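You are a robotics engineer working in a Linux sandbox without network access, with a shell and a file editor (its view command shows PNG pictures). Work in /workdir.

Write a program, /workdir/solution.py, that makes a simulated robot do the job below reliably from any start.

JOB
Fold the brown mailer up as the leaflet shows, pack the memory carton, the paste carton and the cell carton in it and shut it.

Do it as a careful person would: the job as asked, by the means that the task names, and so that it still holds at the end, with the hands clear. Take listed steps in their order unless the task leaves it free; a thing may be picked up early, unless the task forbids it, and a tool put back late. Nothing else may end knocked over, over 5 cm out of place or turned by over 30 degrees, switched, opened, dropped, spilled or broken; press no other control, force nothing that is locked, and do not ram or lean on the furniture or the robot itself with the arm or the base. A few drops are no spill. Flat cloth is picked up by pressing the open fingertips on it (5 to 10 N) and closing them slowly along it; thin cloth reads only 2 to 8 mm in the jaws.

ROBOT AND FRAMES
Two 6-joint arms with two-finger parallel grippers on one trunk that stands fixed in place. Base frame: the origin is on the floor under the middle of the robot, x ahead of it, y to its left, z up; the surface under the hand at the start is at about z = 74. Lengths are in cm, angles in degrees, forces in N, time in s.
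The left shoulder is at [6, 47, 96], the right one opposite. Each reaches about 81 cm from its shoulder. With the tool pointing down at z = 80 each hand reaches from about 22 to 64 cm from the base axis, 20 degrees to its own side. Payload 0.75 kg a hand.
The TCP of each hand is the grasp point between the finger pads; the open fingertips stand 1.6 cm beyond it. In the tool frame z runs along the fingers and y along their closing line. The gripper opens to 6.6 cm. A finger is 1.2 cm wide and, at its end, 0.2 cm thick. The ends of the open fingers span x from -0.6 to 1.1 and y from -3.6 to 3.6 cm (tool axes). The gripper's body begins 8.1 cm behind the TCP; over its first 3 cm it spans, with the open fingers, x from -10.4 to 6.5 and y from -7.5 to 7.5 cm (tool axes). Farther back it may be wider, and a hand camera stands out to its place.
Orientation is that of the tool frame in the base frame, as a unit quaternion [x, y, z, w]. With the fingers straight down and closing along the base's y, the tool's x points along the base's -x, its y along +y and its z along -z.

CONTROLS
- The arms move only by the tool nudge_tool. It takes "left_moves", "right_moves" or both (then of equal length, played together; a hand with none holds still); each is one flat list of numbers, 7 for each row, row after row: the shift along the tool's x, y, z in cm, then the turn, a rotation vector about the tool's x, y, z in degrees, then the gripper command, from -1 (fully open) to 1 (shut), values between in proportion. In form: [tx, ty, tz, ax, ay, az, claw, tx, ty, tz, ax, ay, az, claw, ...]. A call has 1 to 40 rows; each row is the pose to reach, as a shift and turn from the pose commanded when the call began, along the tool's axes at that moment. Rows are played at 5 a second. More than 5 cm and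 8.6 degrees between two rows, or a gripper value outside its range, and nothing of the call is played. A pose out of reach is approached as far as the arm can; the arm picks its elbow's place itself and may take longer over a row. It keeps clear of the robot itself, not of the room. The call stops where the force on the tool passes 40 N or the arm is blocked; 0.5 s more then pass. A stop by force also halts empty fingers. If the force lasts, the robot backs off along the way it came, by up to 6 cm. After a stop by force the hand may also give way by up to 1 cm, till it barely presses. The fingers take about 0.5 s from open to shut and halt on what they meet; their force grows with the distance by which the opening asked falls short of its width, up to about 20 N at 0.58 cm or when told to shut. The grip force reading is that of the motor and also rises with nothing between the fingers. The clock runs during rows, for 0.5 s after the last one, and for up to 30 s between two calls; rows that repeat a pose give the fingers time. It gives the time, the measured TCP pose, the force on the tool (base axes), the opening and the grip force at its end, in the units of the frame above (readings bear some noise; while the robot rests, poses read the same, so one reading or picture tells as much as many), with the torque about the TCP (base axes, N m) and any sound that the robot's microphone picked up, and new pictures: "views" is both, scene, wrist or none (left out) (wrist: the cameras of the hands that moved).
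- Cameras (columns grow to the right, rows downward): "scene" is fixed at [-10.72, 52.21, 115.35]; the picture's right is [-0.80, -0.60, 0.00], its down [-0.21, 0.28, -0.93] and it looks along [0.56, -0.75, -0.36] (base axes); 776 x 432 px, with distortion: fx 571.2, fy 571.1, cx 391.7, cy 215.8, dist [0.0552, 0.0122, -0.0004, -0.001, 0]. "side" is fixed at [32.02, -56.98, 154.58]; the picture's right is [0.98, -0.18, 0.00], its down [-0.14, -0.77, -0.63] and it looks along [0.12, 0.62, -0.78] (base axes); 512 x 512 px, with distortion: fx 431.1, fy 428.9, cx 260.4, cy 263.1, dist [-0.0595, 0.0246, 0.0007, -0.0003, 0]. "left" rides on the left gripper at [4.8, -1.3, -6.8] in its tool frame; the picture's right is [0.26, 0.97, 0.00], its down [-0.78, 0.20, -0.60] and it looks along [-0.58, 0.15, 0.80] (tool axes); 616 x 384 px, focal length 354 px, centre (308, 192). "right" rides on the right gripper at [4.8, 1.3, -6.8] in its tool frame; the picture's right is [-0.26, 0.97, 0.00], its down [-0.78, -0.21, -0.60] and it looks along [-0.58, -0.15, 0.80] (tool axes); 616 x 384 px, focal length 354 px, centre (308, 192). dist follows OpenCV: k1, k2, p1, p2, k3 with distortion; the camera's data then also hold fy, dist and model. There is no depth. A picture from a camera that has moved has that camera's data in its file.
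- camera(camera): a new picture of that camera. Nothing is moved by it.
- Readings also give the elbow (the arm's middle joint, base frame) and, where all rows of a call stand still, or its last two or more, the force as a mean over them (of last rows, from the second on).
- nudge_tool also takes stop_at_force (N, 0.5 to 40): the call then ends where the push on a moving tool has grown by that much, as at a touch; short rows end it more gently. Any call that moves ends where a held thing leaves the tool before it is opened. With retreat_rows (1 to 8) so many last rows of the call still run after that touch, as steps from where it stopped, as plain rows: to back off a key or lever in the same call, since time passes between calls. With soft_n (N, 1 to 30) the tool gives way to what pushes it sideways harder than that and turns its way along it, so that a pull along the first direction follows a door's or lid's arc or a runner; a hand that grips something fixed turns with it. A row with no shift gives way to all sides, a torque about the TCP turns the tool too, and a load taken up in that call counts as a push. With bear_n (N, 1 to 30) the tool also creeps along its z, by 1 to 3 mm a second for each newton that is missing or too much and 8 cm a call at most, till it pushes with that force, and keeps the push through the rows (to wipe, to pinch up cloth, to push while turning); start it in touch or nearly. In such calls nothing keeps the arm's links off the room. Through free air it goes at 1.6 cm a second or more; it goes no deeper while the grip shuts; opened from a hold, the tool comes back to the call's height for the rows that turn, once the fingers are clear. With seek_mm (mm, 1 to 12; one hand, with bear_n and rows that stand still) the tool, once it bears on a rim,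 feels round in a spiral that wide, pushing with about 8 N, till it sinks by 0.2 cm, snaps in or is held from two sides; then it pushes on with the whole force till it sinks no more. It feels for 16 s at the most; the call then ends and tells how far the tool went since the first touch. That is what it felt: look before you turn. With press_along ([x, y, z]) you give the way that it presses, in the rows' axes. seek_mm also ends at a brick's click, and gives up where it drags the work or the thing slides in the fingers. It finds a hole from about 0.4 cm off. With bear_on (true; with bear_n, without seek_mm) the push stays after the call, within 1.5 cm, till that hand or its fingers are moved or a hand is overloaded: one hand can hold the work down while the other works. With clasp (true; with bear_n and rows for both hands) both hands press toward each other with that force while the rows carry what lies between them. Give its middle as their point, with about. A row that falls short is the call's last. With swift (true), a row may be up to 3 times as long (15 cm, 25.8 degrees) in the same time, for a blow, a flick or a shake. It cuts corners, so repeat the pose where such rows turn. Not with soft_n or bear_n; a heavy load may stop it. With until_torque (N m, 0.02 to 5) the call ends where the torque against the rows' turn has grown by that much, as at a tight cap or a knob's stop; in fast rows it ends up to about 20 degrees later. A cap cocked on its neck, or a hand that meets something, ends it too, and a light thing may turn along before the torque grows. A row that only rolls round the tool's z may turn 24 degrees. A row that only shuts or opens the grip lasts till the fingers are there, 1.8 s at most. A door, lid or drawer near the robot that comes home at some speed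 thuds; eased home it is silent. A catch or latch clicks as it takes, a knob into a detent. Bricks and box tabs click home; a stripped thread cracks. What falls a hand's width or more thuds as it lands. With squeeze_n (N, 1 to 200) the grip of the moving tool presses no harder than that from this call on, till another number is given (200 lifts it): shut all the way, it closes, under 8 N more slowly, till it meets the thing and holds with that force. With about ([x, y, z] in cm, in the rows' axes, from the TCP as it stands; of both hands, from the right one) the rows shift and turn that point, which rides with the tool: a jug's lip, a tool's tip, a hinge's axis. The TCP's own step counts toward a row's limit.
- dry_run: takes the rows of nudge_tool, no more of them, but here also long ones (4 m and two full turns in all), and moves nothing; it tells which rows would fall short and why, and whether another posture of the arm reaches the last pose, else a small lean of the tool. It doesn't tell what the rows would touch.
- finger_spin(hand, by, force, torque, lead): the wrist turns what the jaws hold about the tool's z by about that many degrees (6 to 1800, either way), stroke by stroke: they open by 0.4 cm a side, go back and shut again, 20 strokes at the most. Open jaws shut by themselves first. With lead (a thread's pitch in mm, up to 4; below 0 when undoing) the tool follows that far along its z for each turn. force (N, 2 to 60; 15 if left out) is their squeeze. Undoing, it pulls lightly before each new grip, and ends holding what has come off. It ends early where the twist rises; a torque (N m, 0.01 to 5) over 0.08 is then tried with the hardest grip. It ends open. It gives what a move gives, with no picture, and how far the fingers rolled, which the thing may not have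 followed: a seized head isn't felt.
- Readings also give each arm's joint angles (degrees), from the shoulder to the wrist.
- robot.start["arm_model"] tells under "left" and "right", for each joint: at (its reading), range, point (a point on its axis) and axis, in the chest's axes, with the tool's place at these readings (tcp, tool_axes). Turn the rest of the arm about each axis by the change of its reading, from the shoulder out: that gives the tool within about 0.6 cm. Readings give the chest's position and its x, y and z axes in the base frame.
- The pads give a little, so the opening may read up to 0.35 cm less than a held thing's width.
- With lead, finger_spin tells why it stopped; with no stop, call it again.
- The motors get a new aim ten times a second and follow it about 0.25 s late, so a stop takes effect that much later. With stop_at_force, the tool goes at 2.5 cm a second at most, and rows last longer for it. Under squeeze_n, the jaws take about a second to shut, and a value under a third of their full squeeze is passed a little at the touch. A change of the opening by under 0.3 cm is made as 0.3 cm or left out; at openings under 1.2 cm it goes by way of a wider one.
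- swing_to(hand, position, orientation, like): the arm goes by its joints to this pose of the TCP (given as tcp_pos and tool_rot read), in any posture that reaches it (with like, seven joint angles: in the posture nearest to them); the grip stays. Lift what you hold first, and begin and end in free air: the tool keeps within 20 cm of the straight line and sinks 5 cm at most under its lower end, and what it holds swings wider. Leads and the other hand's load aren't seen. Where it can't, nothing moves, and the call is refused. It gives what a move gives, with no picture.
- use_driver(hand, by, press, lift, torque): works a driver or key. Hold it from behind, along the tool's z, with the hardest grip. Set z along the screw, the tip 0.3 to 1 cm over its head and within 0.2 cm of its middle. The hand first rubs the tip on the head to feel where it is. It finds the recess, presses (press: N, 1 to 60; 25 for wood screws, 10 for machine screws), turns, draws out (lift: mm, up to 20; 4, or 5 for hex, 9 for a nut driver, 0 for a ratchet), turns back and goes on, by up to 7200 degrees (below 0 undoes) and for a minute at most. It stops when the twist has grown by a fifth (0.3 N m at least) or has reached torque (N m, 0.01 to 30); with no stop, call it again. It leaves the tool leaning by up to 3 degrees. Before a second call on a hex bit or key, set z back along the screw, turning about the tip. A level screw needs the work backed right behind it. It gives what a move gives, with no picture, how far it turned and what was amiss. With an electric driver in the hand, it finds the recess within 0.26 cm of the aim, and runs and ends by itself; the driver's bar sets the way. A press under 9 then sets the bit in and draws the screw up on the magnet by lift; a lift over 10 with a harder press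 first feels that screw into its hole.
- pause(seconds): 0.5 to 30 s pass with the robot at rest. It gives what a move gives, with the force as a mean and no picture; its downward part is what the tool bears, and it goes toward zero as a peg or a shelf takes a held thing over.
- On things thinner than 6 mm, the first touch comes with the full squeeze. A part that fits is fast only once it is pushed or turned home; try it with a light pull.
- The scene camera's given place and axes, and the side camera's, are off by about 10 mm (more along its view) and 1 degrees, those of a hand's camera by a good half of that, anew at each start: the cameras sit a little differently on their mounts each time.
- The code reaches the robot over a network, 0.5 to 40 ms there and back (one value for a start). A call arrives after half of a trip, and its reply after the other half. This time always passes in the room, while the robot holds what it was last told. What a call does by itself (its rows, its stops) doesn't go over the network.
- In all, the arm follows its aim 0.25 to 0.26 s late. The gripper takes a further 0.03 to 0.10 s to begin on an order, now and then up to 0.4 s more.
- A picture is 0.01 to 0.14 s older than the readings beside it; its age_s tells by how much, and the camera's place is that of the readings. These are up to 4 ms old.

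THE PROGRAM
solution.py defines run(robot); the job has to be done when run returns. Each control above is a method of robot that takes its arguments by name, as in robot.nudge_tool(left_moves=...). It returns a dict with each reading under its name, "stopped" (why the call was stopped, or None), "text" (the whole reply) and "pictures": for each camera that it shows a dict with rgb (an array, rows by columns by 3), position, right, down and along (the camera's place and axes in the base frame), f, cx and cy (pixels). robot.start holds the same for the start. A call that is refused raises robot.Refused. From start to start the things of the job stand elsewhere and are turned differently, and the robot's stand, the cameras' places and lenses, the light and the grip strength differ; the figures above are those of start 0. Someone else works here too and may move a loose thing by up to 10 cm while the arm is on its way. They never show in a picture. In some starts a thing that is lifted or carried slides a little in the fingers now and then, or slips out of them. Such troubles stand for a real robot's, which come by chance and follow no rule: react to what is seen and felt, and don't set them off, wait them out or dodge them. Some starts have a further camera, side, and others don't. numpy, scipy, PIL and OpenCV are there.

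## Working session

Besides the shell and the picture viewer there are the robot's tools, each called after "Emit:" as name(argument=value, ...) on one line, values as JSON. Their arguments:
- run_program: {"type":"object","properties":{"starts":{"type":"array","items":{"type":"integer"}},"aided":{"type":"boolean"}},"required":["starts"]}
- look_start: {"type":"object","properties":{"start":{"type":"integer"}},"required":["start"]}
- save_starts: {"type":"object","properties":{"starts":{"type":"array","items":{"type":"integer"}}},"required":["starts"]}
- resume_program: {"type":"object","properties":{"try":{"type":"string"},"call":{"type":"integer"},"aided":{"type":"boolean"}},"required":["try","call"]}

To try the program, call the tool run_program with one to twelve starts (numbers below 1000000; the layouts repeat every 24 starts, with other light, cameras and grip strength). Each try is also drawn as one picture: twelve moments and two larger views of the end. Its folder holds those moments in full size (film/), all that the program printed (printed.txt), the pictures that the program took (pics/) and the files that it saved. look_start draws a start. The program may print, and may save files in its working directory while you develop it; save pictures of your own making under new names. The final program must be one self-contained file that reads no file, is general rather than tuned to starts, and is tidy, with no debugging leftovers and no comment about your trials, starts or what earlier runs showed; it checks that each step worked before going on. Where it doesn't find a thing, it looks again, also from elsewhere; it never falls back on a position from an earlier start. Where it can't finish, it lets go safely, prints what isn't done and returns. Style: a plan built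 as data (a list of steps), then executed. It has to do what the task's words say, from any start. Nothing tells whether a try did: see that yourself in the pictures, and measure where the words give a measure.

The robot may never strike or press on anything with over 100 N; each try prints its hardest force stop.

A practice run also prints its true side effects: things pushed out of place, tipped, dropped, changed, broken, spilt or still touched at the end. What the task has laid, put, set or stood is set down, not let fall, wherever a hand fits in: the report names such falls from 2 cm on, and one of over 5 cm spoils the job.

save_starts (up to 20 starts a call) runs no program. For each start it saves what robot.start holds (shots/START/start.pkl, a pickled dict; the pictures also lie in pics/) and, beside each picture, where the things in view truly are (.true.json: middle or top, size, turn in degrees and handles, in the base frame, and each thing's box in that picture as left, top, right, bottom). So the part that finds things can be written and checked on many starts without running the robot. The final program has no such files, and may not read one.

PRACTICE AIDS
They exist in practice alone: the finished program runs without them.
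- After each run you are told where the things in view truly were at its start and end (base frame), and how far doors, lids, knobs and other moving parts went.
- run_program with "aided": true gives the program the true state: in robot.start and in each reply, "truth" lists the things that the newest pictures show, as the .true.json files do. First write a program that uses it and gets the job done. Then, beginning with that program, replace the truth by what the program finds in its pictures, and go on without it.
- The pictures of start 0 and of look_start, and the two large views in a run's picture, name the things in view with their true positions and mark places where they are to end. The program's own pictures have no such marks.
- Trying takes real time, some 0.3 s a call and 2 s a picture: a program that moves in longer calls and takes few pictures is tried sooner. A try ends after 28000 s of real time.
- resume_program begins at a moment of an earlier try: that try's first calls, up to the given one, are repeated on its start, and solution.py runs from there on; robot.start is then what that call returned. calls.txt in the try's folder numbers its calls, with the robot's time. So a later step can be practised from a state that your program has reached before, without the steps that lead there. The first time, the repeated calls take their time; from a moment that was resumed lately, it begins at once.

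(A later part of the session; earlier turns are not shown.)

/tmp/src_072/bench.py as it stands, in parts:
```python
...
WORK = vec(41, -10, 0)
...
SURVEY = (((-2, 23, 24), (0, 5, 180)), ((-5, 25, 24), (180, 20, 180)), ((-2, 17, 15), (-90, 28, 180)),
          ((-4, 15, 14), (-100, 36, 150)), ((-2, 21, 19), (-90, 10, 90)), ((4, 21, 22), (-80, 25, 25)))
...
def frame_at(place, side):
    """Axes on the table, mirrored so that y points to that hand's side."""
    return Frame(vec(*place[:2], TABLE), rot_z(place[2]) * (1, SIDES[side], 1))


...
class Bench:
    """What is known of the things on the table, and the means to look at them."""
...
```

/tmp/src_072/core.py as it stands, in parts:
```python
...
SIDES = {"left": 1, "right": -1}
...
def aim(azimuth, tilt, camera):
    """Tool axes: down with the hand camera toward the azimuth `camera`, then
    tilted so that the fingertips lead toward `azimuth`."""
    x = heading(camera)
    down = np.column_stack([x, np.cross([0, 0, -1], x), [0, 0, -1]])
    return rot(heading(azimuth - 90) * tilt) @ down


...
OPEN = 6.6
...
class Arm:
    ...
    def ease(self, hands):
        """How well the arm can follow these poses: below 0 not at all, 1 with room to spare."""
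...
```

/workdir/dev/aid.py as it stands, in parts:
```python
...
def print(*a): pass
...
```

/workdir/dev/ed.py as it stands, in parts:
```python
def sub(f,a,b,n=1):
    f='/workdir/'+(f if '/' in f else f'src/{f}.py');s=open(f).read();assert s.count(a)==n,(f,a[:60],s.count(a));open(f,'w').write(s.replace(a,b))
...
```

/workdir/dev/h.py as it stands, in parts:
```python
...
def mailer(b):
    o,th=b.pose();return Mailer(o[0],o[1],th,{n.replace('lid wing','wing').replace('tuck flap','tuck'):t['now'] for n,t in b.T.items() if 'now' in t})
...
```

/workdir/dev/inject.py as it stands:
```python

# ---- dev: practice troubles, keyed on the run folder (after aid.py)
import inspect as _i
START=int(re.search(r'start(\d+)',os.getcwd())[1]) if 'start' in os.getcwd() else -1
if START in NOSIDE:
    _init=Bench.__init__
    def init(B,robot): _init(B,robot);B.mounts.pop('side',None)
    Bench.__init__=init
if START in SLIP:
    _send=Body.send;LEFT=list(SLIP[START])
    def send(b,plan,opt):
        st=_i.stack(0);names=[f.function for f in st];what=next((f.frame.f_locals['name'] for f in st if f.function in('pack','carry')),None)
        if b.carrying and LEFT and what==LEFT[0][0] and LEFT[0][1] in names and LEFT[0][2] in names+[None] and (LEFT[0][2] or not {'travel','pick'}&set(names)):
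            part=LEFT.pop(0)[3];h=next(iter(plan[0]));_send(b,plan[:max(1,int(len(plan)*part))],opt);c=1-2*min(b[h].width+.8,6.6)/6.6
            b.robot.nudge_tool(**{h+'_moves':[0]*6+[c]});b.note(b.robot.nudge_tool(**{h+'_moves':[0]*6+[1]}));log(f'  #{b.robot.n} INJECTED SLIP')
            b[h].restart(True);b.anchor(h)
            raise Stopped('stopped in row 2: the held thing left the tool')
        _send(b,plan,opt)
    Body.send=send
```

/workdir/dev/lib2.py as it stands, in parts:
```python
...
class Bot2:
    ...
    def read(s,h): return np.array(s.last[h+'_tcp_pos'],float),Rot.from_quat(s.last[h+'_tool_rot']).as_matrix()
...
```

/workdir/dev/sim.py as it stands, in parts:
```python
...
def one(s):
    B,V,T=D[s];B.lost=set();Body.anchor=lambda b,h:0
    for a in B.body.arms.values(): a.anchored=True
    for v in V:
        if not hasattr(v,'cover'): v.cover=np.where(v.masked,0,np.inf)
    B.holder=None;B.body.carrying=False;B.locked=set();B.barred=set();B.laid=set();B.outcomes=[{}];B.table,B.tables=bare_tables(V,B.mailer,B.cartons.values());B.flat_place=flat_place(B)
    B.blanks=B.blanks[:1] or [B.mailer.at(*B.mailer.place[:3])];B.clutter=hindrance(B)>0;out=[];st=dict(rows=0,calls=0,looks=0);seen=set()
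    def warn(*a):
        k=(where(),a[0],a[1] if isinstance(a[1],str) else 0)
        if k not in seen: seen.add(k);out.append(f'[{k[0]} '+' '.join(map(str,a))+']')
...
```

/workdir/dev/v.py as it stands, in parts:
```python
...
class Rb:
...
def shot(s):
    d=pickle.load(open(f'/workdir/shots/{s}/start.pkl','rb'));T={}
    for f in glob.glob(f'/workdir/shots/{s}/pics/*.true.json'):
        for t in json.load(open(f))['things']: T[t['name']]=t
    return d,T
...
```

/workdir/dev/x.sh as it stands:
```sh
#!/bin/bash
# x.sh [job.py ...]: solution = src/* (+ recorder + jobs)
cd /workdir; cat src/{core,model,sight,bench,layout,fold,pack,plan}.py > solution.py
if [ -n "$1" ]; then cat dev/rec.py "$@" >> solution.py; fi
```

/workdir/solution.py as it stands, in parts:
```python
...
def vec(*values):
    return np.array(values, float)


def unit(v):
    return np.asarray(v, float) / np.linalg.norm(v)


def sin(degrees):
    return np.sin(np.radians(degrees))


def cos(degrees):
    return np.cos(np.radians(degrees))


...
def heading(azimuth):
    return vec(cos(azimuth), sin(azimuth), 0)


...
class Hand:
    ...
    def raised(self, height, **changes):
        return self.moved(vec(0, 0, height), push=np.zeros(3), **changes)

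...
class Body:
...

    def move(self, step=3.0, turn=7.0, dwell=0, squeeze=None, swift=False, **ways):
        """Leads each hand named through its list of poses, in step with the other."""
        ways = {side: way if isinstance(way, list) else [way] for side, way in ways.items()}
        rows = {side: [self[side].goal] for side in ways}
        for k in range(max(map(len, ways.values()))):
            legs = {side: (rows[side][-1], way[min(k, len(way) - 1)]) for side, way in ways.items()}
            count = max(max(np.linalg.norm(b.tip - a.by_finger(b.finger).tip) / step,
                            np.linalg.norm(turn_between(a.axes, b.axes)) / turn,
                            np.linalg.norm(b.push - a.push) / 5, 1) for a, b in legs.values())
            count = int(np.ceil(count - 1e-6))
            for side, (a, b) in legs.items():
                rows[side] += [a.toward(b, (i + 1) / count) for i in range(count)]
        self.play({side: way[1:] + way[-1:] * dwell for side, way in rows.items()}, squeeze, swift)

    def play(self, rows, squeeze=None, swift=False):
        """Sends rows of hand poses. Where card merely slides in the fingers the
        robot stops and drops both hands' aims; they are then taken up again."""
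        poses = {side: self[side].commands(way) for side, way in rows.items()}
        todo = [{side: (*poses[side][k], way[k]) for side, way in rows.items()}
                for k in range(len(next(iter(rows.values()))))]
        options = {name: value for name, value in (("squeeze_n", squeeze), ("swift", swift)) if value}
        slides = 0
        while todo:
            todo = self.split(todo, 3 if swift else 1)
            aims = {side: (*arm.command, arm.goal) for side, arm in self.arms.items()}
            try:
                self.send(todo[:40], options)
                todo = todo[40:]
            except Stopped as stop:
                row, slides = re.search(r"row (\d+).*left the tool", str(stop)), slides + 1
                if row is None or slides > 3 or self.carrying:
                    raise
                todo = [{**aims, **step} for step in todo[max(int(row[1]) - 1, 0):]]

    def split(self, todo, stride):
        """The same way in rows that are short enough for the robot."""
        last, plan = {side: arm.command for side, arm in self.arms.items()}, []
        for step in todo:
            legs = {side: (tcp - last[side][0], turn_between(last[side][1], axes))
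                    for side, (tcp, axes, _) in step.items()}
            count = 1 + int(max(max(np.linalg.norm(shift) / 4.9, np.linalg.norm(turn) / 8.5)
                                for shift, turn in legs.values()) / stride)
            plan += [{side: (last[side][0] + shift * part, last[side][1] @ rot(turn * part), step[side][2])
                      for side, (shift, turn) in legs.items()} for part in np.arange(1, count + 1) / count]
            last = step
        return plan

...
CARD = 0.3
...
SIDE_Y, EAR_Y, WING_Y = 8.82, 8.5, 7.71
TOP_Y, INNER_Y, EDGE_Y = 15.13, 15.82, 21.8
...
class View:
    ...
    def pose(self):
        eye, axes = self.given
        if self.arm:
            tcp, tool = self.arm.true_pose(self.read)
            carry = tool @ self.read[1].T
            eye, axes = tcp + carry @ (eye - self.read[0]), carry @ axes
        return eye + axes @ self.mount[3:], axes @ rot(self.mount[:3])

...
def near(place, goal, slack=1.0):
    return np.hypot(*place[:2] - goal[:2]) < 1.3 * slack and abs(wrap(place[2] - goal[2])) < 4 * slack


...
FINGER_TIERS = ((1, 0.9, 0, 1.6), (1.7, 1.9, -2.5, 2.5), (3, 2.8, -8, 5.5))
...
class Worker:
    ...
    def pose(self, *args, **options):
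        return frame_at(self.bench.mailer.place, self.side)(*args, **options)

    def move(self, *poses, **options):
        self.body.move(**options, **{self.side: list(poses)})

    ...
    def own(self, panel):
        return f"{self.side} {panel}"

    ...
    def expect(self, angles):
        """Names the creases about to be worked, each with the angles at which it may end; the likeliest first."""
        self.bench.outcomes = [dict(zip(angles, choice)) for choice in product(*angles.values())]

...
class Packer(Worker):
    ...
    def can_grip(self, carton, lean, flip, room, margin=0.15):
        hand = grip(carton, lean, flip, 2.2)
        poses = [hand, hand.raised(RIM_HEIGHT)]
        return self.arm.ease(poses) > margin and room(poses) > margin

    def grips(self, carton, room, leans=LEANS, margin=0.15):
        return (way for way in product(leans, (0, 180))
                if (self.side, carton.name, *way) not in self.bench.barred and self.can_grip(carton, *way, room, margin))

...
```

View /tmp/m.png

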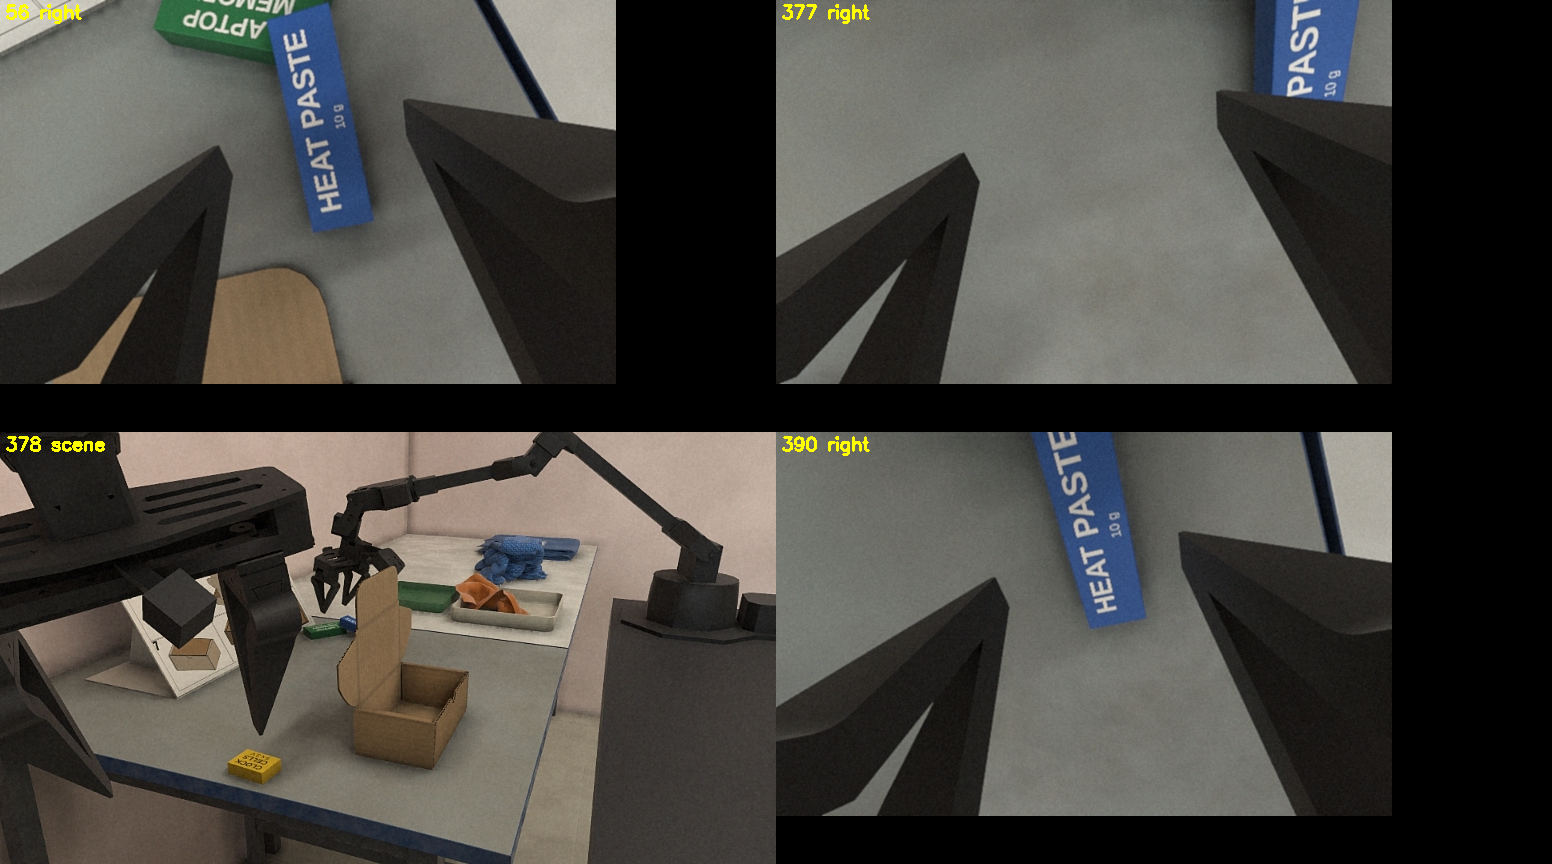

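```bash
cd /workdir; cat dev/ed.py; cat > /tmp/e.py <<'E'
exec(open('/workdir/dev/v.py').read())
d,T=shot(0);B=Bench(Rb(d))
for sh in ((0,0,0),(6,3,4),(4,3,4),(0,9,5),(2,8,6),(0,7,3),(3,0,5)):
    print(sh,[[round(float(B.body[s].ease([frame_at(WORK,s)(np.add(t,sh),aim(*a),OPEN)])),2) for t,a in SURVEY] for s in SIDES])
E
OMP_NUM_THREADS=1 python3 /tmp/e.py; ls shots | head -30 | tr '\n' ' '
```

```text
def sub(f,a,b,n=1):
    f='/workdir/'+(f if '/' in f else f'src/{f}.py');s=open(f).read();assert s.count(a)==n,(f,a[:60],s.count(a));open(f,'w').write(s.replace(a,b))
def cut(f,a,z,b):
    "replace from a up to (not including) z"
    f='/workdir/'+(f if '/' in f else f'src/{f}.py');s=open(f).read();assert s.count(a)==1,(f,a[:60],s.count(a));i=s.index(a);j=s.index(z,i+1) if z else len(s);open(f,'w').write(s[:i]+b+s[j:])
(0, 0, 0) [[1.0, 1.0, 1.0, 1.0, 1.0, 1.0], [1.0, 1.0, 1.0, 1.0, 1.0, 0.72]]
(6, 3, 4) [[1.0, 0.36, 1.0, 1.0, 1.0, 1.0], [1.0, 1.0, 1.0, 1.0, 1.0, 0.72]]
(4, 3, 4) [[1.0, 0.66, 1.0, 1.0, 1.0, 1.0], [1.0, 1.0, 1.0, 1.0, 1.0, 0.7]]
(0, 9, 5) [[1.0, 1.0, 1.0, 1.0, 1.0, 1.0], [1.0, 1.0, 1.0, 1.0, 1.0, 0.37]]
(2, 8, 6) [[1.0, 0.82, 1.0, 1.0, 1.0, 1.0], [1.0, 1.0, 1.0, 1.0, 1.0, 0.48]]
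(0, 7, 3) [[1.0, 1.0, 1.0, 1.0, 1.0, 1.0], [1.0, 1.0, 1.0, 1.0, 1.0, 0.42]]
(3, 0, 5) [[1.0, 0.39, 1.0, 1.0, 1.0, 1.0], [1.0, 1.0, 1.0, 1.0, 1.0, 0.89]]
0 1 10 11 12 13 14 15 16 17 18 19 2 20 21 22 23 3 4 5 6 7 8 9 
```

```bash
cd /workdir; awk 'length>120{print FILENAME":"FNR": "$0}' src/*.py
```

```text
src/fold.py:119:         """Jaws round the front wall, `part` of the way from upright to how it leans; between the wings once they are bent."""
src/fold.py:215:         self.expect({"back wall": (86, 72, 58, 43, 28), "lid": (0, 20), **({self.own("back ear"): (0,)} if top > 100 else {})})
src/fold.py:255:             return self.pose((sign * (x - radius * sin(angle) + gap * cos(angle)), y, z), aim(azimuth, tilt, azimuth - 90),
src/fold.py:289:         y, z, _ = (vec(SIDE_Y, CARD / 2, 0) + (TOP_Y - SIDE_Y) * heading(outer) + (INNER_Y - TOP_Y) * heading(outer + top)
src/fold.py:310:         self.move(*(roll(*start + vec(91 - start[0], 8, 8) * part, 1.5 * part) for part in np.linspace(0, 1, 5)), step=1.5)
src/layout.py:184:         fingers = [vec(x, hand.width / 2 + y, 1) * ((-1, -1, z), (1, 1, z + length)) for x, y, z, length in FINGER_TIERS]
src/layout.py:189:             gaps = np.minimum(gaps, np.maximum(np.hypot(*off[:, :2].T) - load / 2 - 0.5, np.abs(off[:, 2] - 0.55) - 0.9))
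src/pack.py:49:                 if (self.side, carton.name, *way) not in self.bench.barred and self.can_grip(carton, *way, room, margin))
src/pack.py:56:             first, last = start.raised(height), goal.raised(max(start.tip[2] + height - goal.tip[2], 0) if height else 0)
src/pack.py:189:         self.move(*(replace(hand, push=2.5 * unit(end.tip - start.tip) - (0, 0, 6)) for hand in (start, end)), step=1, dwell=1)
src/pack.py:243:             options += [(cost[k] + 0.3 * abs(lean - 15), packer, (lean, flip), places[k]) for k in np.flatnonzero(within)]
src/plan.py:73:         return Step("bring the mailer to its place", act, lambda: near(bench.mailer.place, goal(), slack), (hands_off,), 9)
```

```bash
cd /workdir; cat > /tmp/e.py <<'E'
exec(open('/workdir/dev/ed.py').read())
sub('core','squeeze=None, swift=False, **ways)','squeeze=None, **ways)')
sub('core','rows.items()}, squeeze, swift)','rows.items()}, squeeze)')
sub('core','def play(self, rows, squeeze=None, swift=False):','def play(self, rows, squeeze=None):')
sub('core','''        options = {name: value for name, value in (("squeeze_n", squeeze), ("swift", swift)) if value}
        slides = 0
''','''        options, slides = {"squeeze_n": squeeze} if squeeze else {}, 0
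''')
sub('core','self.split(todo, 3 if swift else 1)','self.split(todo)')
sub('core','def split(self, todo, stride):','def split(self, todo):')
sub('core','for shift, turn in legs.values()) / stride)','for shift, turn in legs.values()))')
sub('fold','''"""Jaws round the front wall, `part` of the way from upright to how it leans; between the wings once they are bent."""''','''"""Jaws round the front wall, `part` of the way from upright to how it leans;
        between the wings once they are bent."""''')
sub('fold','''        self.expect({"back wall": (86, 72, 58, 43, 28), "lid": (0, 20), **({self.own("back ear"): (0,)} if top > 100 else {})})
''','''        flattened = {self.own("back ear"): (0,)} if top > 100 else {}
        self.expect({"back wall": (86, 72, 58, 43, 28), "lid": (0, 20), **flattened})
''')
sub('fold','''            return self.pose((sign * (x - radius * sin(angle) + gap * cos(angle)), y, z), aim(azimuth, tilt, azimuth - 90),
                             push=-force * vec(sign * cos(angle), sin(angle), 0))''','''            return self.pose((sign * (x - radius * sin(angle) + gap * cos(angle)), y, z),
                             aim(azimuth, tilt, azimuth - 90), push=-force * vec(sign * cos(angle), sin(angle), 0))''')
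sub('fold','''        y, z, _ = (vec(SIDE_Y, CARD / 2, 0) + (TOP_Y - SIDE_Y) * heading(outer) + (INNER_Y - TOP_Y) * heading(outer + top)
                   + along * heading(angle) + (CARD / 2 + 0.26 * max(sin(angle), 0) + gap) * heading(angle - 90))''','''        y, z, _ = (vec(SIDE_Y, CARD / 2, 0) + (TOP_Y - SIDE_Y) * heading(outer)
                   + (INNER_Y - TOP_Y) * heading(outer + top) + along * heading(angle)
                   + (CARD / 2 + 0.26 * max(sin(angle), 0) + gap) * heading(angle - 90))''')
sub('fold','''1.5 * part) for part in np.linspace(0, 1, 5)), step=1.5)''','''1.5 * part) for part in np.linspace(0, 1, 5)),
                  step=1.5)''')
sub('layout','''(1, 1, z + length)) for x, y, z, length in FINGER_TIERS]''','''(1, 1, z + length))
                   for x, y, z, length in FINGER_TIERS]''')
sub('layout','''            gaps = np.minimum(gaps, np.maximum(np.hypot(*off[:, :2].T) - load / 2 - 0.5, np.abs(off[:, 2] - 0.55) - 0.9))''','''            beside, above = np.hypot(*off[:, :2].T) - load / 2 - 0.5, np.abs(off[:, 2] - 0.55) - 0.9
            gaps = np.minimum(gaps, np.maximum(beside, above))''')
sub('pack','''        return (way for way in product(leans, (0, 180))
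                if (self.side, carton.name, *way) not in self.bench.barred and self.can_grip(carton, *way, room, margin))''','''        ways = (way for way in product(leans, (0, 180)) if (self.side, carton.name, *way) not in self.bench.barred)
        return (way for way in ways if self.can_grip(carton, *way, room, margin))''')
sub('pack','''            first, last = start.raised(height), goal.raised(max(start.tip[2] + height - goal.tip[2], 0) if height else 0)''','''            first = start.raised(height)
            last = goal.raised(max(first.tip[2] - goal.tip[2], 0) if height else 0)''')
sub('pack','''        self.move(*(replace(hand, push=2.5 * unit(end.tip - start.tip) - (0, 0, 6)) for hand in (start, end)), step=1, dwell=1)''','''        push = 2.5 * unit(end.tip - start.tip) - (0, 0, 6)
        self.move(replace(start, push=push), replace(end, push=push), step=1, dwell=1)''')
sub('pack','''(lean, flip), places[k]) for k in np.flatnonzero(within)]''','''(lean, flip), places[k])
                        for k in np.flatnonzero(within)]''')
sub('plan','''lambda: near(bench.mailer.place, goal(), slack), (hands_off,), 9)''','''lambda: near(bench.mailer.place, goal(), slack),
                    (hands_off,), 9)''')
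E
python3 /tmp/e.py; dev/x.sh; python3 /tmp/u.py; grep -n "swift" dev/aid.py dev/inject.py dev/sim.py; OMP_NUM_THREADS=1 timeout 500 python3 dev/sim.py 2 4 | cut -c1-600; rm -rf /tmp/src_073; cp -r src /tmp/src_073; grep -c "rec.pkl\|pickle\|open(" solution.py
```

```text
unused def __getitem__
unused def __call__
2195
0
multiprocessing.pool.RemoteTraceback: 
"""
Traceback (most recent call last):
  File "/workdir/dev/sim.py", line 51, in one
    if not achieve(B,step): out.append('FAILED '+step.what);break
           ~~~~~~~^^^^^^^^
  File "plan", line 172, in achieve
  File "plan", line 32, in measure_up
    if d<.8: warn('near',h,round(d,1))
           ^^^^^^^^^^^^^^
  File "bench", line 64, in survey
AttributeError: 'Bench' object has no attribute 'viewpoints'
"""

The above exception was the direct cause of the following exception:

Traceback (most recent call last):
  File "/workdir/dev/sim.py", line 58, in <module>
    for r in P.imap(one,S): print(r,flush=True)
             ~~~~~~^^^^^^^
AttributeError: 'Bench' object has no attribute 'viewpoints'
```

```bash
cd /workdir; sed -i 's/B,V,T=D\[s\];B.lost=set();/B,V,T=D[s];B.lost=set();B.viewpoints=list(VIEWPOINTS);/' dev/sim.py; OMP_NUM_THREADS=1 timeout 500 python3 dev/sim.py 2 4 | cut -c1-600
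```

```text
2 [ 41. -10.] 848s 338c 192p cpu46 lcarry:m(15,0)>[56,15,0] rcarry:p(15,0)>[66,-30,44] lcarry:c(25,180)>[54,8,185] [fold_ear carton left 0.3] lcarry:m(15,0)>[38,8,20] rpack:m(15,0) rpack:p(15,0) lslide:c30>[54,9,185] lcarry:c(15,180)>[38,8,205] rpack:c(15,180) 
4 [ 41. -10.] 827s 322c 190p cpu41 rslide:c40>[53,-6,69] lcarry:m(15,180)>[54,10,95] lcarry:p(15,180)>[28,9,92] rcarry:c(15,0)>[62,-39,69] [fold_ear carton left 0.5] lcarry:m(15,180)>[38,8,215] rpack:m(15,180) rpack:p(15,0) rpack:c(15,0) 
```

Emit:
run_program(starts=[168,169,171,172,175,177,183,184,186,189])

```text
start 168: the program ran to its end; ended at 1140 s after 627 calls; force stops 0; side effects: none; picture: runs/073_start168/film.png
truly, at the start (base frame, cm): brown mailer middle [33.9, -15.0, 74.1], turned -105.0 degrees; memory carton middle [50.4, 12.8, 74.8], turned 21.0 degrees; brown mailer inside top [34.2, -15.1, 74.3], turned -105.0 degrees; paste carton middle [37.6, 14.4, 74.9], turned -171.0 degrees; cell carton middle [57.0, -0.1, 74.8], turned 2.0 degrees; brown mailer back wall middle [41.9, -17.2, 74.1], turned to -0.0 degrees (shut 90.0, open 0.0); brown mailer right back ear middle [38.9, -27.5, 74.1], turned to 0.0 degrees (shut 90.0, open 0.0); brown mailer right outer wall middle [30.7, -26.6, 74.1], turned to -0.0 degrees (shut 90.0, open 0.0); brown mailer right wall top middle [29.8, -29.9, 74.1], turned to -0.0 degrees (shut 90.0, open 0.0); brown mailer lid middle [49.7, -19.3, 74.1], turned to -0.0 degrees (shut 90.0, open 0.0); brown mailer right lid wing middle [47.1, -29.0, 74.1], turned to 0.0 degrees (shut 90.0, open 0.0); brown mailer front wall middle [25.9, -12.8, 74.1], turned to 0.0 degrees (shut 90.0, open 0.0); brown mailer right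 front ear middle [23.2, -23.2, 74.1], turned to -0.0 degrees (shut 90.0, open 0.0); brown mailer right inner wall middle [28.9, -33.2, 74.1], turned to -0.0 degrees (shut 90.0, open 0.0); brown mailer left back ear middle [44.6, -6.8, 74.1], turned to 0.0 degrees (shut 90.0, open 0.0); brown mailer left outer wall middle [37.0, -3.4, 74.1], turned to -0.0 degrees (shut 90.0, open 0.0)
truly, at the end (base frame, cm): brown mailer right wall top middle [40.9, -19.1, 80.5], turned to 80.0 degrees (shut 90.0, open 0.0); brown mailer left wall top middle [41.4, -2.0, 80.5], turned to 82.6 degrees (shut 90.0, open 0.0); brown mailer right outer wall middle [40.9, -19.4, 77.3], turned to 89.6 degrees (shut 90.0, open 0.0); brown mailer right inner wall middle [40.9, -18.7, 77.5], turned to 99.2 degrees (shut 90.0, open 0.0); brown mailer right lid wing middle [41.1, -18.2, 77.9], turned to 92.2 degrees (shut 90.0, open 0.0); brown mailer left outer wall middle [41.4, -1.7, 77.3], turned to 89.6 degrees (shut 90.0, open 0.0); brown mailer left inner wall middle [41.4, -2.4, 77.5], turned to 96.7 degrees (shut 90.0, open 0.0); brown mailer left lid wing middle [41.5, -3.1, 77.9], turned to 95.3 degrees (shut 90.0, open 0.0); brown mailer lid middle [41.2, -10.6, 80.2], turned to 91.5 degrees (shut 90.0, open 0.0); brown mailer front wall middle [36.0, -10.4, 77.3], turned to 89.2 degrees (shut 90.0, open 0.0); brown mailer tuck flap middle [36.3, -10.4, 77.2], turned to 88.1 degrees (shut 90.0, open 0.0); brown mailer back wall middle [46.2, -10.7, 77.3], turned to 91.2 degrees (shut 90.0, open 0.0); washing basket middle [40.0, -64.0, 75.7], turned -90.0 degrees; screen cloth middle [44.0, -66.5, 76.4], its own corners [[36.9, -57.5, 74.5], [35.0, -64.0, 74.5], [51.7, -70.8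, 77.8], [50.2, -61.3, 76.7]], 29% lying open
truly, parts that move: brown mailer back wall turns from 90 (shut) to 0 (open) degrees: -0 at the start, -0.1 to 92.7 on the way, 91.2 at the end; brown mailer right back ear turns from 90 (shut) to 0 (open) degrees: 0 at the start, -21.3 to 148.8 on the way, 89.5 at the end; brown mailer right outer wall turns from 90 (shut) to 0 (open) degrees: -0 at the start, -0 to 90.4 on the way, 89.6 at the end; brown mailer right wall top turns from 90 (shut) to 0 (open) degrees: -0 at the start, -0 to 98 on the way, 80 at the end; brown mailer lid turns from 90 (shut) to 0 (open) degrees: -0 at the start, -5.5 to 91.5 on the way, 91.5 at the end; brown mailer right lid wing turns from 90 (shut) to 0 (open) degrees: 0 at the start, 0 to 155.9 on the way, 92.2 at the end; brown mailer front wall turns from 90 (shut) to 0 (open) degrees: 0 at the start, 0 to 139.1 on the way, 89.2 at the end; brown mailer right front ear turns from 90 (shut) to 0 (open) degrees: -0 at the start, -6.4 to 155 on the way, 89.5 at the end
The mailer is folded, packed and shut.

start 169: the program ran to its end; ended at 1095 s after 602 calls; force stops 0; side effects: none; picture: runs/073_start169/film.png
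truly, at the start (base frame, cm): brown mailer middle [43.4, -10.5, 74.1], turned -129.0 degrees; memory carton middle [35.7, 13.8, 74.8], turned 108.0 degrees; brown mailer inside top [43.7, -10.8, 74.3], turned -129.0 degrees; paste carton middle [42.3, 14.1, 74.9], turned -86.0 degrees; cell carton middle [62.2, 12.4, 74.8], turned -88.0 degrees; brown mailer left front ear middle [43.9, 2.9, 74.1], turned to -0.0 degrees (shut 90.0, open 0.0); brown mailer right front ear middle [30.2, -13.7, 74.1], turned to -0.0 degrees (shut 90.0, open 0.0); brown mailer right outer wall middle [35.7, -19.8, 74.1], turned to -0.0 degrees (shut 90.0, open 0.0); brown mailer left inner wall middle [55.3, 4.1, 74.1], turned to -0.0 degrees (shut 90.0, open 0.0); brown mailer right wall top middle [33.5, -22.5, 74.1], turned to -0.0 degrees (shut 90.0, open 0.0); brown mailer left wall top middle [53.2, 1.4, 74.1], turned to -0.0 degrees (shut 90.0, open 0.0); brown mailer front wall middle [37.0, -5.3, 74.1], turned to 0.0 degrees (shut 90.0, open 0.0); brown mailer left outer wall middle [51.0, -1.3, 74.1], turned to -0.0 degrees (shut 90.0, open 0.0); brown mailer right inner wall middle [31.4, -25.1, 74.1], turned to -0.0 degrees (shut 90.0, open 0.0); brown mailer right back ear middle [42.8, -24.0, 74.1], turned to 0.0 degrees (shut 90.0, open 0.0); brown mailer back wall middle [49.8, -15.8, 74.1], turned to -0.0 degrees (shut 90.0, open 0.0)
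truly, at the end (base frame, cm): brown mailer right wall top middle [40.5, -19.2, 80.5], turned to 82.9 degrees (shut 90.0, open 0.0); brown mailer left wall top middle [40.7, -2.2, 80.5], turned to 80.8 degrees (shut 90.0, open 0.0); brown mailer right outer wall middle [40.5, -19.6, 77.3], turned to 89.6 degrees (shut 90.0, open 0.0); brown mailer right inner wall middle [40.5, -18.9, 77.5], turned to 96.4 degrees (shut 90.0, open 0.0); brown mailer right lid wing middle [40.7, -18.3, 77.9], turned to 93.5 degrees (shut 90.0, open 0.0); brown mailer left outer wall middle [40.7, -1.9, 77.3], turned to 89.6 degrees (shut 90.0, open 0.0); brown mailer left inner wall middle [40.7, -2.6, 77.5], turned to 98.4 degrees (shut 90.0, open 0.0); brown mailer left lid wing middle [40.8, -3.3, 77.9], turned to 96.9 degrees (shut 90.0, open 0.0); brown mailer lid middle [40.6, -10.7, 80.2], turned to 91.5 degrees (shut 90.0, open 0.0); brown mailer front wall middle [35.4, -10.7, 77.3], turned to 89.2 degrees (shut 90.0, open 0.0); brown mailer tuck flap middle [35.7, -10.7, 77.2], turned to 88.1 degrees (shut 90.0, open 0.0); brown mailer back wall middle [45.7, -10.8, 77.3], turned to 91.2 degrees (shut 90.0, open 0.0); washing basket middle [45.0, -64.0, 75.7], turned -90.0 degrees; screen cloth middle [49.0, -66.5, 76.4], its own corners [[41.9, -57.5, 74.5], [40.0, -64.0, 74.5], [56.7, -70.8, 77.8], [55.2, -61.3, 76.7]], 29% lying open
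truly, parts that move: brown mailer left front ear turns from 90 (shut) to 0 (open) degrees: -0 at the start, -6.5 to 163.4 on the way, 89.5 at the end; brown mailer right front ear turns from 90 (shut) to 0 (open) degrees: -0 at the start, -6.7 to 157.6 on the way, 89.4 at the end; brown mailer right outer wall turns from 90 (shut) to 0 (open) degrees: -0 at the start, -0 to 90.4 on the way, 89.6 at the end; brown mailer left inner wall turns from 90 (shut) to 0 (open) degrees: -0 at the start, -0.1 to 112.3 on the way, 98.4 at the end; brown mailer right wall top turns from 90 (shut) to 0 (open) degrees: -0 at the start, -0 to 98.1 on the way, 82.9 at the end; brown mailer left wall top turns from 90 (shut) to 0 (open) degrees: -0 at the start, -0 to 98.2 on the way, 80.8 at the end; brown mailer front wall turns from 90 (shut) to 0 (open) degrees: 0 at the start, 0 to 139.3 on the way, 89.2 at the end; brown mailer left outer wall turns from 90 (shut) to 0 (open) degrees: -0 at the start, -0.2 to 90.4 on the way, 89.6 at the end
The mailer is folded, packed and shut.

start 171: the program ran to its end; ended at 1304 s after 759 calls; force stops 3, the hardest at 45 N; side effects: none; picture: runs/073_start171/film.png
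truly, at the start (base frame, cm): brown mailer middle [41.8, -16.0, 74.1], turned 123.0 degrees; memory carton middle [35.2, 18.8, 74.8], turned -90.0 degrees; brown mailer inside top [41.4, -16.2, 74.3], turned 123.0 degrees; paste carton middle [58.5, 9.2, 74.9], turned -135.0 degrees; cell carton middle [46.0, 19.9, 74.8], turned -157.0 degrees; brown mailer right back ear middle [29.1, -11.4, 74.1], turned to 0.0 degrees (shut 90.0, open 0.0); brown mailer right outer wall middle [35.3, -5.9, 74.1], turned to -0.0 degrees (shut 90.0, open 0.0); brown mailer right wall top middle [33.4, -3.0, 74.1], turned to -0.0 degrees (shut 90.0, open 0.0); brown mailer back wall middle [34.8, -20.5, 74.1], turned to -0.0 degrees (shut 90.0, open 0.0); brown mailer right inner wall middle [31.6, -0.1, 74.1], turned to -0.0 degrees (shut 90.0, open 0.0); brown mailer right lid wing middle [22.5, -16.5, 74.1], turned to 0.0 degrees (shut 90.0, open 0.0); brown mailer right front ear middle [42.8, -2.5, 74.1], turned to -0.0 degrees (shut 90.0, open 0.0); brown mailer lid middle [27.9, -24.9, 74.1], turned to -0.0 degrees (shut 90.0, open 0.0); brown mailer front wall middle [48.7, -11.5, 74.1], turned to 0.0 degrees (shut 90.0, open 0.0); brown mailer left back ear middle [40.7, -29.5, 74.1], turned to 0.0 degrees (shut 90.0, open 0.0); brown mailer left outer wall middle [48.2, -26.1, 74.1], turned to -0.0 degrees (shut 90.0, open 0.0)
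truly, at the end (base frame, cm): brown mailer right wall top middle [40.8, -18.4, 80.5], turned to 81.9 degrees (shut 90.0, open 0.0); brown mailer left wall top middle [41.7, -1.4, 80.5], turned to 85.1 degrees (shut 90.0, open 0.0); brown mailer right outer wall middle [40.8, -18.8, 77.3], turned to 89.6 degrees (shut 90.0, open 0.0); brown mailer left outer wall middle [41.7, -1.1, 77.3], turned to 89.6 degrees (shut 90.0, open 0.0); brown mailer right inner wall middle [40.9, -18.1, 77.5], turned to 97.4 degrees (shut 90.0, open 0.0); brown mailer right lid wing middle [41.0, -17.5, 77.9], turned to 92.5 degrees (shut 90.0, open 0.0); brown mailer left inner wall middle [41.6, -1.8, 77.4], turned to 94.2 degrees (shut 90.0, open 0.0); brown mailer left lid wing middle [41.8, -2.4, 77.9], turned to 94.5 degrees (shut 90.0, open 0.0); brown mailer lid middle [41.3, -9.9, 80.2], turned to 91.5 degrees (shut 90.0, open 0.0); brown mailer front wall middle [36.1, -9.7, 77.3], turned to 89.2 degrees (shut 90.0, open 0.0); brown mailer tuck flap middle [36.4, -9.7, 77.2], turned to 88.1 degrees (shut 90.0, open 0.0); brown mailer back wall middle [46.3, -10.2, 77.3], turned to 91.2 degrees (shut 90.0, open 0.0); washing basket middle [40.0, -59.0, 75.7], turned -90.0 degrees; screen cloth middle [44.0, -61.5, 76.4], its own corners [[36.9, -52.5, 74.5], [35.0, -59.0, 74.5], [51.7, -65.8, 77.8], [50.2, -56.3, 76.7]], 29% lying open; cloth tray middle [63.5, -62.0, 75.2], turned -90.0 degrees
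truly, parts that move: brown mailer right back ear turns from 90 (shut) to 0 (open) degrees: 0 at the start, -20.4 to 149.6 on the way, 89.4 at the end; brown mailer right outer wall turns from 90 (shut) to 0 (open) degrees: -0 at the start, -0 to 90.4 on the way, 89.6 at the end; brown mailer right wall top turns from 90 (shut) to 0 (open) degrees: -0 at the start, -0 to 94.4 on the way, 81.9 at the end; brown mailer back wall turns from 90 (shut) to 0 (open) degrees: -0 at the start, -0.1 to 92.7 on the way, 91.2 at the end; brown mailer right inner wall turns from 90 (shut) to 0 (open) degrees: -0 at the start, -0 to 112.3 on the way, 97.4 at the end; brown mailer right lid wing turns from 90 (shut) to 0 (open) degrees: 0 at the start, -0.3 to 157.7 on the way, 92.5 at the end; brown mailer right front ear turns from 90 (shut) to 0 (open) degrees: -0 at the start, -9.9 to 155.8 on the way, 89.4 at the end; brown mailer lid turns from 90 (shut) to 0 (open) degrees: -0 at the start, -5.1 to 91.5 on the way, 91.5 at the end
Trouble with 'move the cartons out of the way': the memory carton isn't between the fingers.
Trouble with 'move the cartons out of the way': the memory carton has been moved.
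Trouble with 'bring the mailer to its place': stopped in row 8 (right hand): the force on the tool passed its limit at 40 N (the readings are from after the stop); the commanded pose is now the measured one.
Trouble with 'lift the front wall': stopped in row 8 (right hand): the force on the tool passed its limit at 40 N (the readings are from after the stop); the commanded pose is now the measured one.
Trouble with 'lift the front wall': stopped in row 8 (right hand): the force on the tool passed its limit at 45 N (the readings are from after the stop); the commanded pose is now the measured one.
Trouble with 'pack the cartons': the right arm can't reach [38.5  9.4 74.4].
The mailer is folded, packed and shut.

start 172: the program ran to its end; ended at 1091 s after 598 calls; force stops 1, the hardest at 45 N; side effects: none; picture: runs/073_start172/film.png
truly, at the start (base frame, cm): brown mailer middle [40.5, -23.2, 74.1], turned -99.0 degrees; memory carton middle [37.0, 11.1, 74.8], turned -165.0 degrees; brown mailer inside top [40.9, -23.2, 74.3], turned -99.0 degrees; paste carton middle [47.3, 9.4, 74.9], turned -87.0 degrees; cell carton middle [57.4, 3.4, 74.8], turned -112.0 degrees; brown mailer front wall middle [32.3, -21.8, 74.1], turned to 0.0 degrees (shut 90.0, open 0.0); brown mailer left inner wall middle [43.5, -4.5, 74.1], turned to -0.0 degrees (shut 90.0, open 0.0); brown mailer right outer wall middle [38.6, -35.0, 74.1], turned to -0.0 degrees (shut 90.0, open 0.0); brown mailer right front ear middle [30.7, -32.5, 74.1], turned to -0.0 degrees (shut 90.0, open 0.0); brown mailer back wall middle [48.7, -24.5, 74.1], turned to -0.0 degrees (shut 90.0, open 0.0); brown mailer right wall top middle [38.0, -38.5, 74.1], turned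 to -0.0 degrees (shut 90.0, open 0.0); brown mailer left wall top middle [43.0, -7.9, 74.1], turned to -0.0 degrees (shut 90.0, open 0.0); brown mailer right back ear middle [46.8, -35.1, 74.1], turned to 0.0 degrees (shut 90.0, open 0.0); brown mailer left front ear middle [34.2, -11.2, 74.1], turned to -0.0 degrees (shut 90.0, open 0.0); brown mailer left outer wall middle [42.4, -11.3, 74.1], turned to -0.0 degrees (shut 90.0, open 0.0); brown mailer right inner wall middle [37.5, -41.8, 74.1], turned to -0.0 degrees (shut 90.0, open 0.0)
truly, at the end (base frame, cm): brown mailer right wall top middle [40.3, -18.8, 80.5], turned to 78.9 degrees (shut 90.0, open 0.0); brown mailer left wall top middle [40.9, -1.8, 80.5], turned to 84.1 degrees (shut 90.0, open 0.0); brown mailer right outer wall middle [40.3, -19.2, 77.3], turned to 89.7 degrees (shut 90.0, open 0.0); brown mailer right inner wall middle [40.3, -18.5, 77.5], turned to 100.3 degrees (shut 90.0, open 0.0); brown mailer right lid wing middle [40.5, -17.8, 77.9], turned to 94.5 degrees (shut 90.0, open 0.0); brown mailer left outer wall middle [40.9, -1.5, 77.3], turned to 89.6 degrees (shut 90.0, open 0.0); brown mailer left inner wall middle [40.9, -2.2, 77.5], turned to 95.2 degrees (shut 90.0, open 0.0); brown mailer left lid wing middle [41.0, -2.9, 77.9], turned to 95.7 degrees (shut 90.0, open 0.0); brown mailer lid middle [40.6, -10.3, 80.2], turned to 91.5 degrees (shut 90.0, open 0.0); brown mailer front wall middle [35.4, -10.1, 77.3], turned to 89.2 degrees (shut 90.0, open 0.0); brown mailer tuck flap middle [35.7, -10.1, 77.2], turned to 88.1 degrees (shut 90.0, open 0.0); brown mailer back wall middle [45.7, -10.5, 77.3], turned to 91.1 degrees (shut 90.0, open 0.0); washing basket middle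 [40.0, -64.0, 75.7], turned -90.0 degrees; screen cloth middle [44.0, -66.5, 76.4], its own corners [[36.9, -57.5, 74.5], [35.0, -64.0, 74.5], [51.7, -70.8, 77.8], [50.2, -61.3, 76.7]], 29% lying open
truly, parts that move: brown mailer front wall turns from 90 (shut) to 0 (open) degrees: 0 at the start, 0 to 141.6 on the way, 89.2 at the end; brown mailer left inner wall turns from 90 (shut) to 0 (open) degrees: -0 at the start, -0.1 to 118.2 on the way, 95.2 at the end; brown mailer right outer wall turns from 90 (shut) to 0 (open) degrees: -0 at the start, -0 to 90.4 on the way, 89.7 at the end; brown mailer right front ear turns from 90 (shut) to 0 (open) degrees: -0 at the start, -12.1 to 159.1 on the way, 89.5 at the end; brown mailer back wall turns from 90 (shut) to 0 (open) degrees: -0 at the start, -0 to 92.7 on the way, 91.1 at the end; brown mailer right wall top turns from 90 (shut) to 0 (open) degrees: -0 at the start, -0 to 89.6 on the way, 78.9 at the end; brown mailer left wall top turns from 90 (shut) to 0 (open) degrees: -0 at the start, -0 to 98 on the way, 84.1 at the end; brown mailer right back ear turns from 90 (shut) to 0 (open) degrees: 0 at the start, -23.1 to 150.7 on the way, 89.5 at the end
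Trouble with 'lift the front wall': stopped in row 8 (right hand): the force on the tool passed its limit at 45 N (the readings are from after the stop); the commanded pose is now the measured one.
The mailer is folded, packed and shut.

start 175: the program ran to its end; ended at 1027 s after 553 calls; force stops 0; side effects: none; picture: runs/073_start175/film.png
truly, at the start (base frame, cm): brown mailer middle [37.2, -32.1, 74.1], turned -80.0 degrees; memory carton middle [27.0, 2.5, 74.8], turned 147.0 degrees; brown mailer inside top [37.6, -32.0, 74.3], turned -80.0 degrees; paste carton middle [38.1, -2.0, 74.9], turned -87.0 degrees; cell carton middle [55.1, -9.4, 74.8], turned 73.0 degrees; brown mailer left inner wall middle [34.0, -13.5, 74.1], turned to -0.0 degrees (shut 90.0, open 0.0); brown mailer right outer wall middle [39.2, -43.9, 74.1], turned to -0.0 degrees (shut 90.0, open 0.0); brown mailer left wall top middle [34.6, -16.8, 74.1], turned to -0.0 degrees (shut 90.0, open 0.0); brown mailer right back ear middle [47.0, -41.3, 74.1], turned to 0.0 degrees (shut 90.0, open 0.0); brown mailer right wall top middle [39.8, -47.3, 74.1], turned to -0.0 degrees (shut 90.0, open 0.0); brown mailer back wall middle [45.4, -30.7, 74.1], turned to -0.0 degrees (shut 90.0, open 0.0); brown mailer right front ear middle [31.0, -44.1, 74.1], turned to -0.0 degrees (shut 90.0, open 0.0); brown mailer right inner wall middle [40.4, -50.7, 74.1], turned to -0.0 degrees (shut 90.0, open 0.0); brown mailer left outer wall middle [35.1, -20.2, 74.1], turned to -0.0 degrees (shut 90.0, open 0.0); brown mailer front wall middle [29.0, -33.5, 74.1], turned to 0.0 degrees (shut 90.0, open 0.0); brown mailer right lid wing middle [55.1, -39.1, 74.1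], turned to 0.0 degrees (shut 90.0, open 0.0)
truly, at the end (base frame, cm): brown mailer right wall top middle [41.4, -18.7, 80.5], turned to 81.7 degrees (shut 90.0, open 0.0); brown mailer left wall top middle [41.3, -1.7, 80.5], turned to 83.3 degrees (shut 90.0, open 0.0); brown mailer right outer wall middle [41.4, -19.0, 77.3], turned to 89.6 degrees (shut 90.0, open 0.0); brown mailer left outer wall middle [41.3, -1.3, 77.3], turned to 89.6 degrees (shut 90.0, open 0.0); brown mailer right inner wall middle [41.4, -18.3, 77.5], turned to 97.6 degrees (shut 90.0, open 0.0); brown mailer right lid wing middle [41.5, -17.7, 77.9], turned to 93.9 degrees (shut 90.0, open 0.0); brown mailer left inner wall middle [41.3, -2.0, 77.5], turned to 96.0 degrees (shut 90.0, open 0.0); brown mailer left lid wing middle [41.5, -2.7, 77.9], turned to 94.9 degrees (shut 90.0, open 0.0); brown mailer lid middle [41.4, -10.2, 80.2], turned to 91.5 degrees (shut 90.0, open 0.0); brown mailer front wall middle [36.2, -10.2, 77.3], turned to 89.2 degrees (shut 90.0, open 0.0); brown mailer tuck flap middle [36.5, -10.2, 77.2], turned to 88.1 degrees (shut 90.0, open 0.0); brown mailer back wall middle [46.4, -10.2, 77.3], turned to 91.2 degrees (shut 90.0, open 0.0); leaflet middle [77.8, -14.1, 87.3], turned -70.0 degrees
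truly, parts that move: brown mailer left inner wall turns from 90 (shut) to 0 (open) degrees: -0 at the start, -0.1 to 114.5 on the way, 96 at the end; brown mailer right outer wall turns from 90 (shut) to 0 (open) degrees: -0 at the start, -0 to 90.4 on the way, 89.6 at the end; brown mailer left wall top turns from 90 (shut) to 0 (open) degrees: -0 at the start, -0 to 98.1 on the way, 83.3 at the end; brown mailer right back ear turns from 90 (shut) to 0 (open) degrees: 0 at the start, -19.3 to 151.2 on the way, 89.4 at the end; brown mailer right wall top turns from 90 (shut) to 0 (open) degrees: -0 at the start, -0 to 96.4 on the way, 81.7 at the end; brown mailer back wall turns from 90 (shut) to 0 (open) degrees: -0 at the start, -0 to 92.7 on the way, 91.2 at the end; brown mailer right front ear turns from 90 (shut) to 0 (open) degrees: -0 at the start, -10.9 to 158.6 on the way, 89.5 at the end; brown mailer right inner wall turns from 90 (shut) to 0 (open) degrees: -0 at the start, -0 to 115.8 on the way, 97.6 at the end
The mailer is folded, packed and shut.

start 177: the program ran to its end; ended at 1052 s after 573 calls; force stops 0; side effects: none; picture: runs/073_start177/film.png
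truly, at the start (base frame, cm): brown mailer middle [45.4, -26.7, 74.1], turned -97.0 degrees; memory carton middle [30.1, 1.6, 74.8], turned 68.0 degrees; brown mailer inside top [45.8, -26.8, 74.3], turned -97.0 degrees; paste carton middle [41.4, 2.6, 74.9], turned 59.0 degrees; cell carton middle [50.4, 9.8, 74.8], turned -113.0 degrees; brown mailer front wall middle [37.2, -25.7, 74.1], turned to 0.0 degrees (shut 90.0, open 0.0); brown mailer left front ear middle [38.6, -15.0, 74.1], turned to -0.0 degrees (shut 90.0, open 0.0); brown mailer right front ear middle [36.0, -36.4, 74.1], turned to -0.0 degrees (shut 90.0, open 0.0); brown mailer left outer wall middle [46.9, -14.8, 74.1], turned to -0.0 degrees (shut 90.0, open 0.0); brown mailer left wall top middle [47.3, -11.3, 74.1], turned to -0.0 degrees (shut 90.0, open 0.0); brown mailer right outer wall middle [43.9, -38.6, 74.1], turned to -0.0 degrees (shut 90.0, open 0.0); brown mailer left inner wall middle [47.7, -8.0, 74.1], turned to -0.0 degrees (shut 90.0, open 0.0); brown mailer back wall middle [53.6, -27.7, 74.1], turned to -0.0 degrees (shut 90.0, open 0.0); brown mailer left back ear middle [54.8, -17.1, 74.1], turned to 0.0 degrees (shut 90.0, open 0.0); brown mailer right wall top middle [43.5, -42.1, 74.1], turned to -0.0 degrees (shut 90.0, open 0.0); brown mailer right back ear middle [52.1, -38.4, 74.1], turned to 0.0 degrees (shut 90.0, open 0.0)
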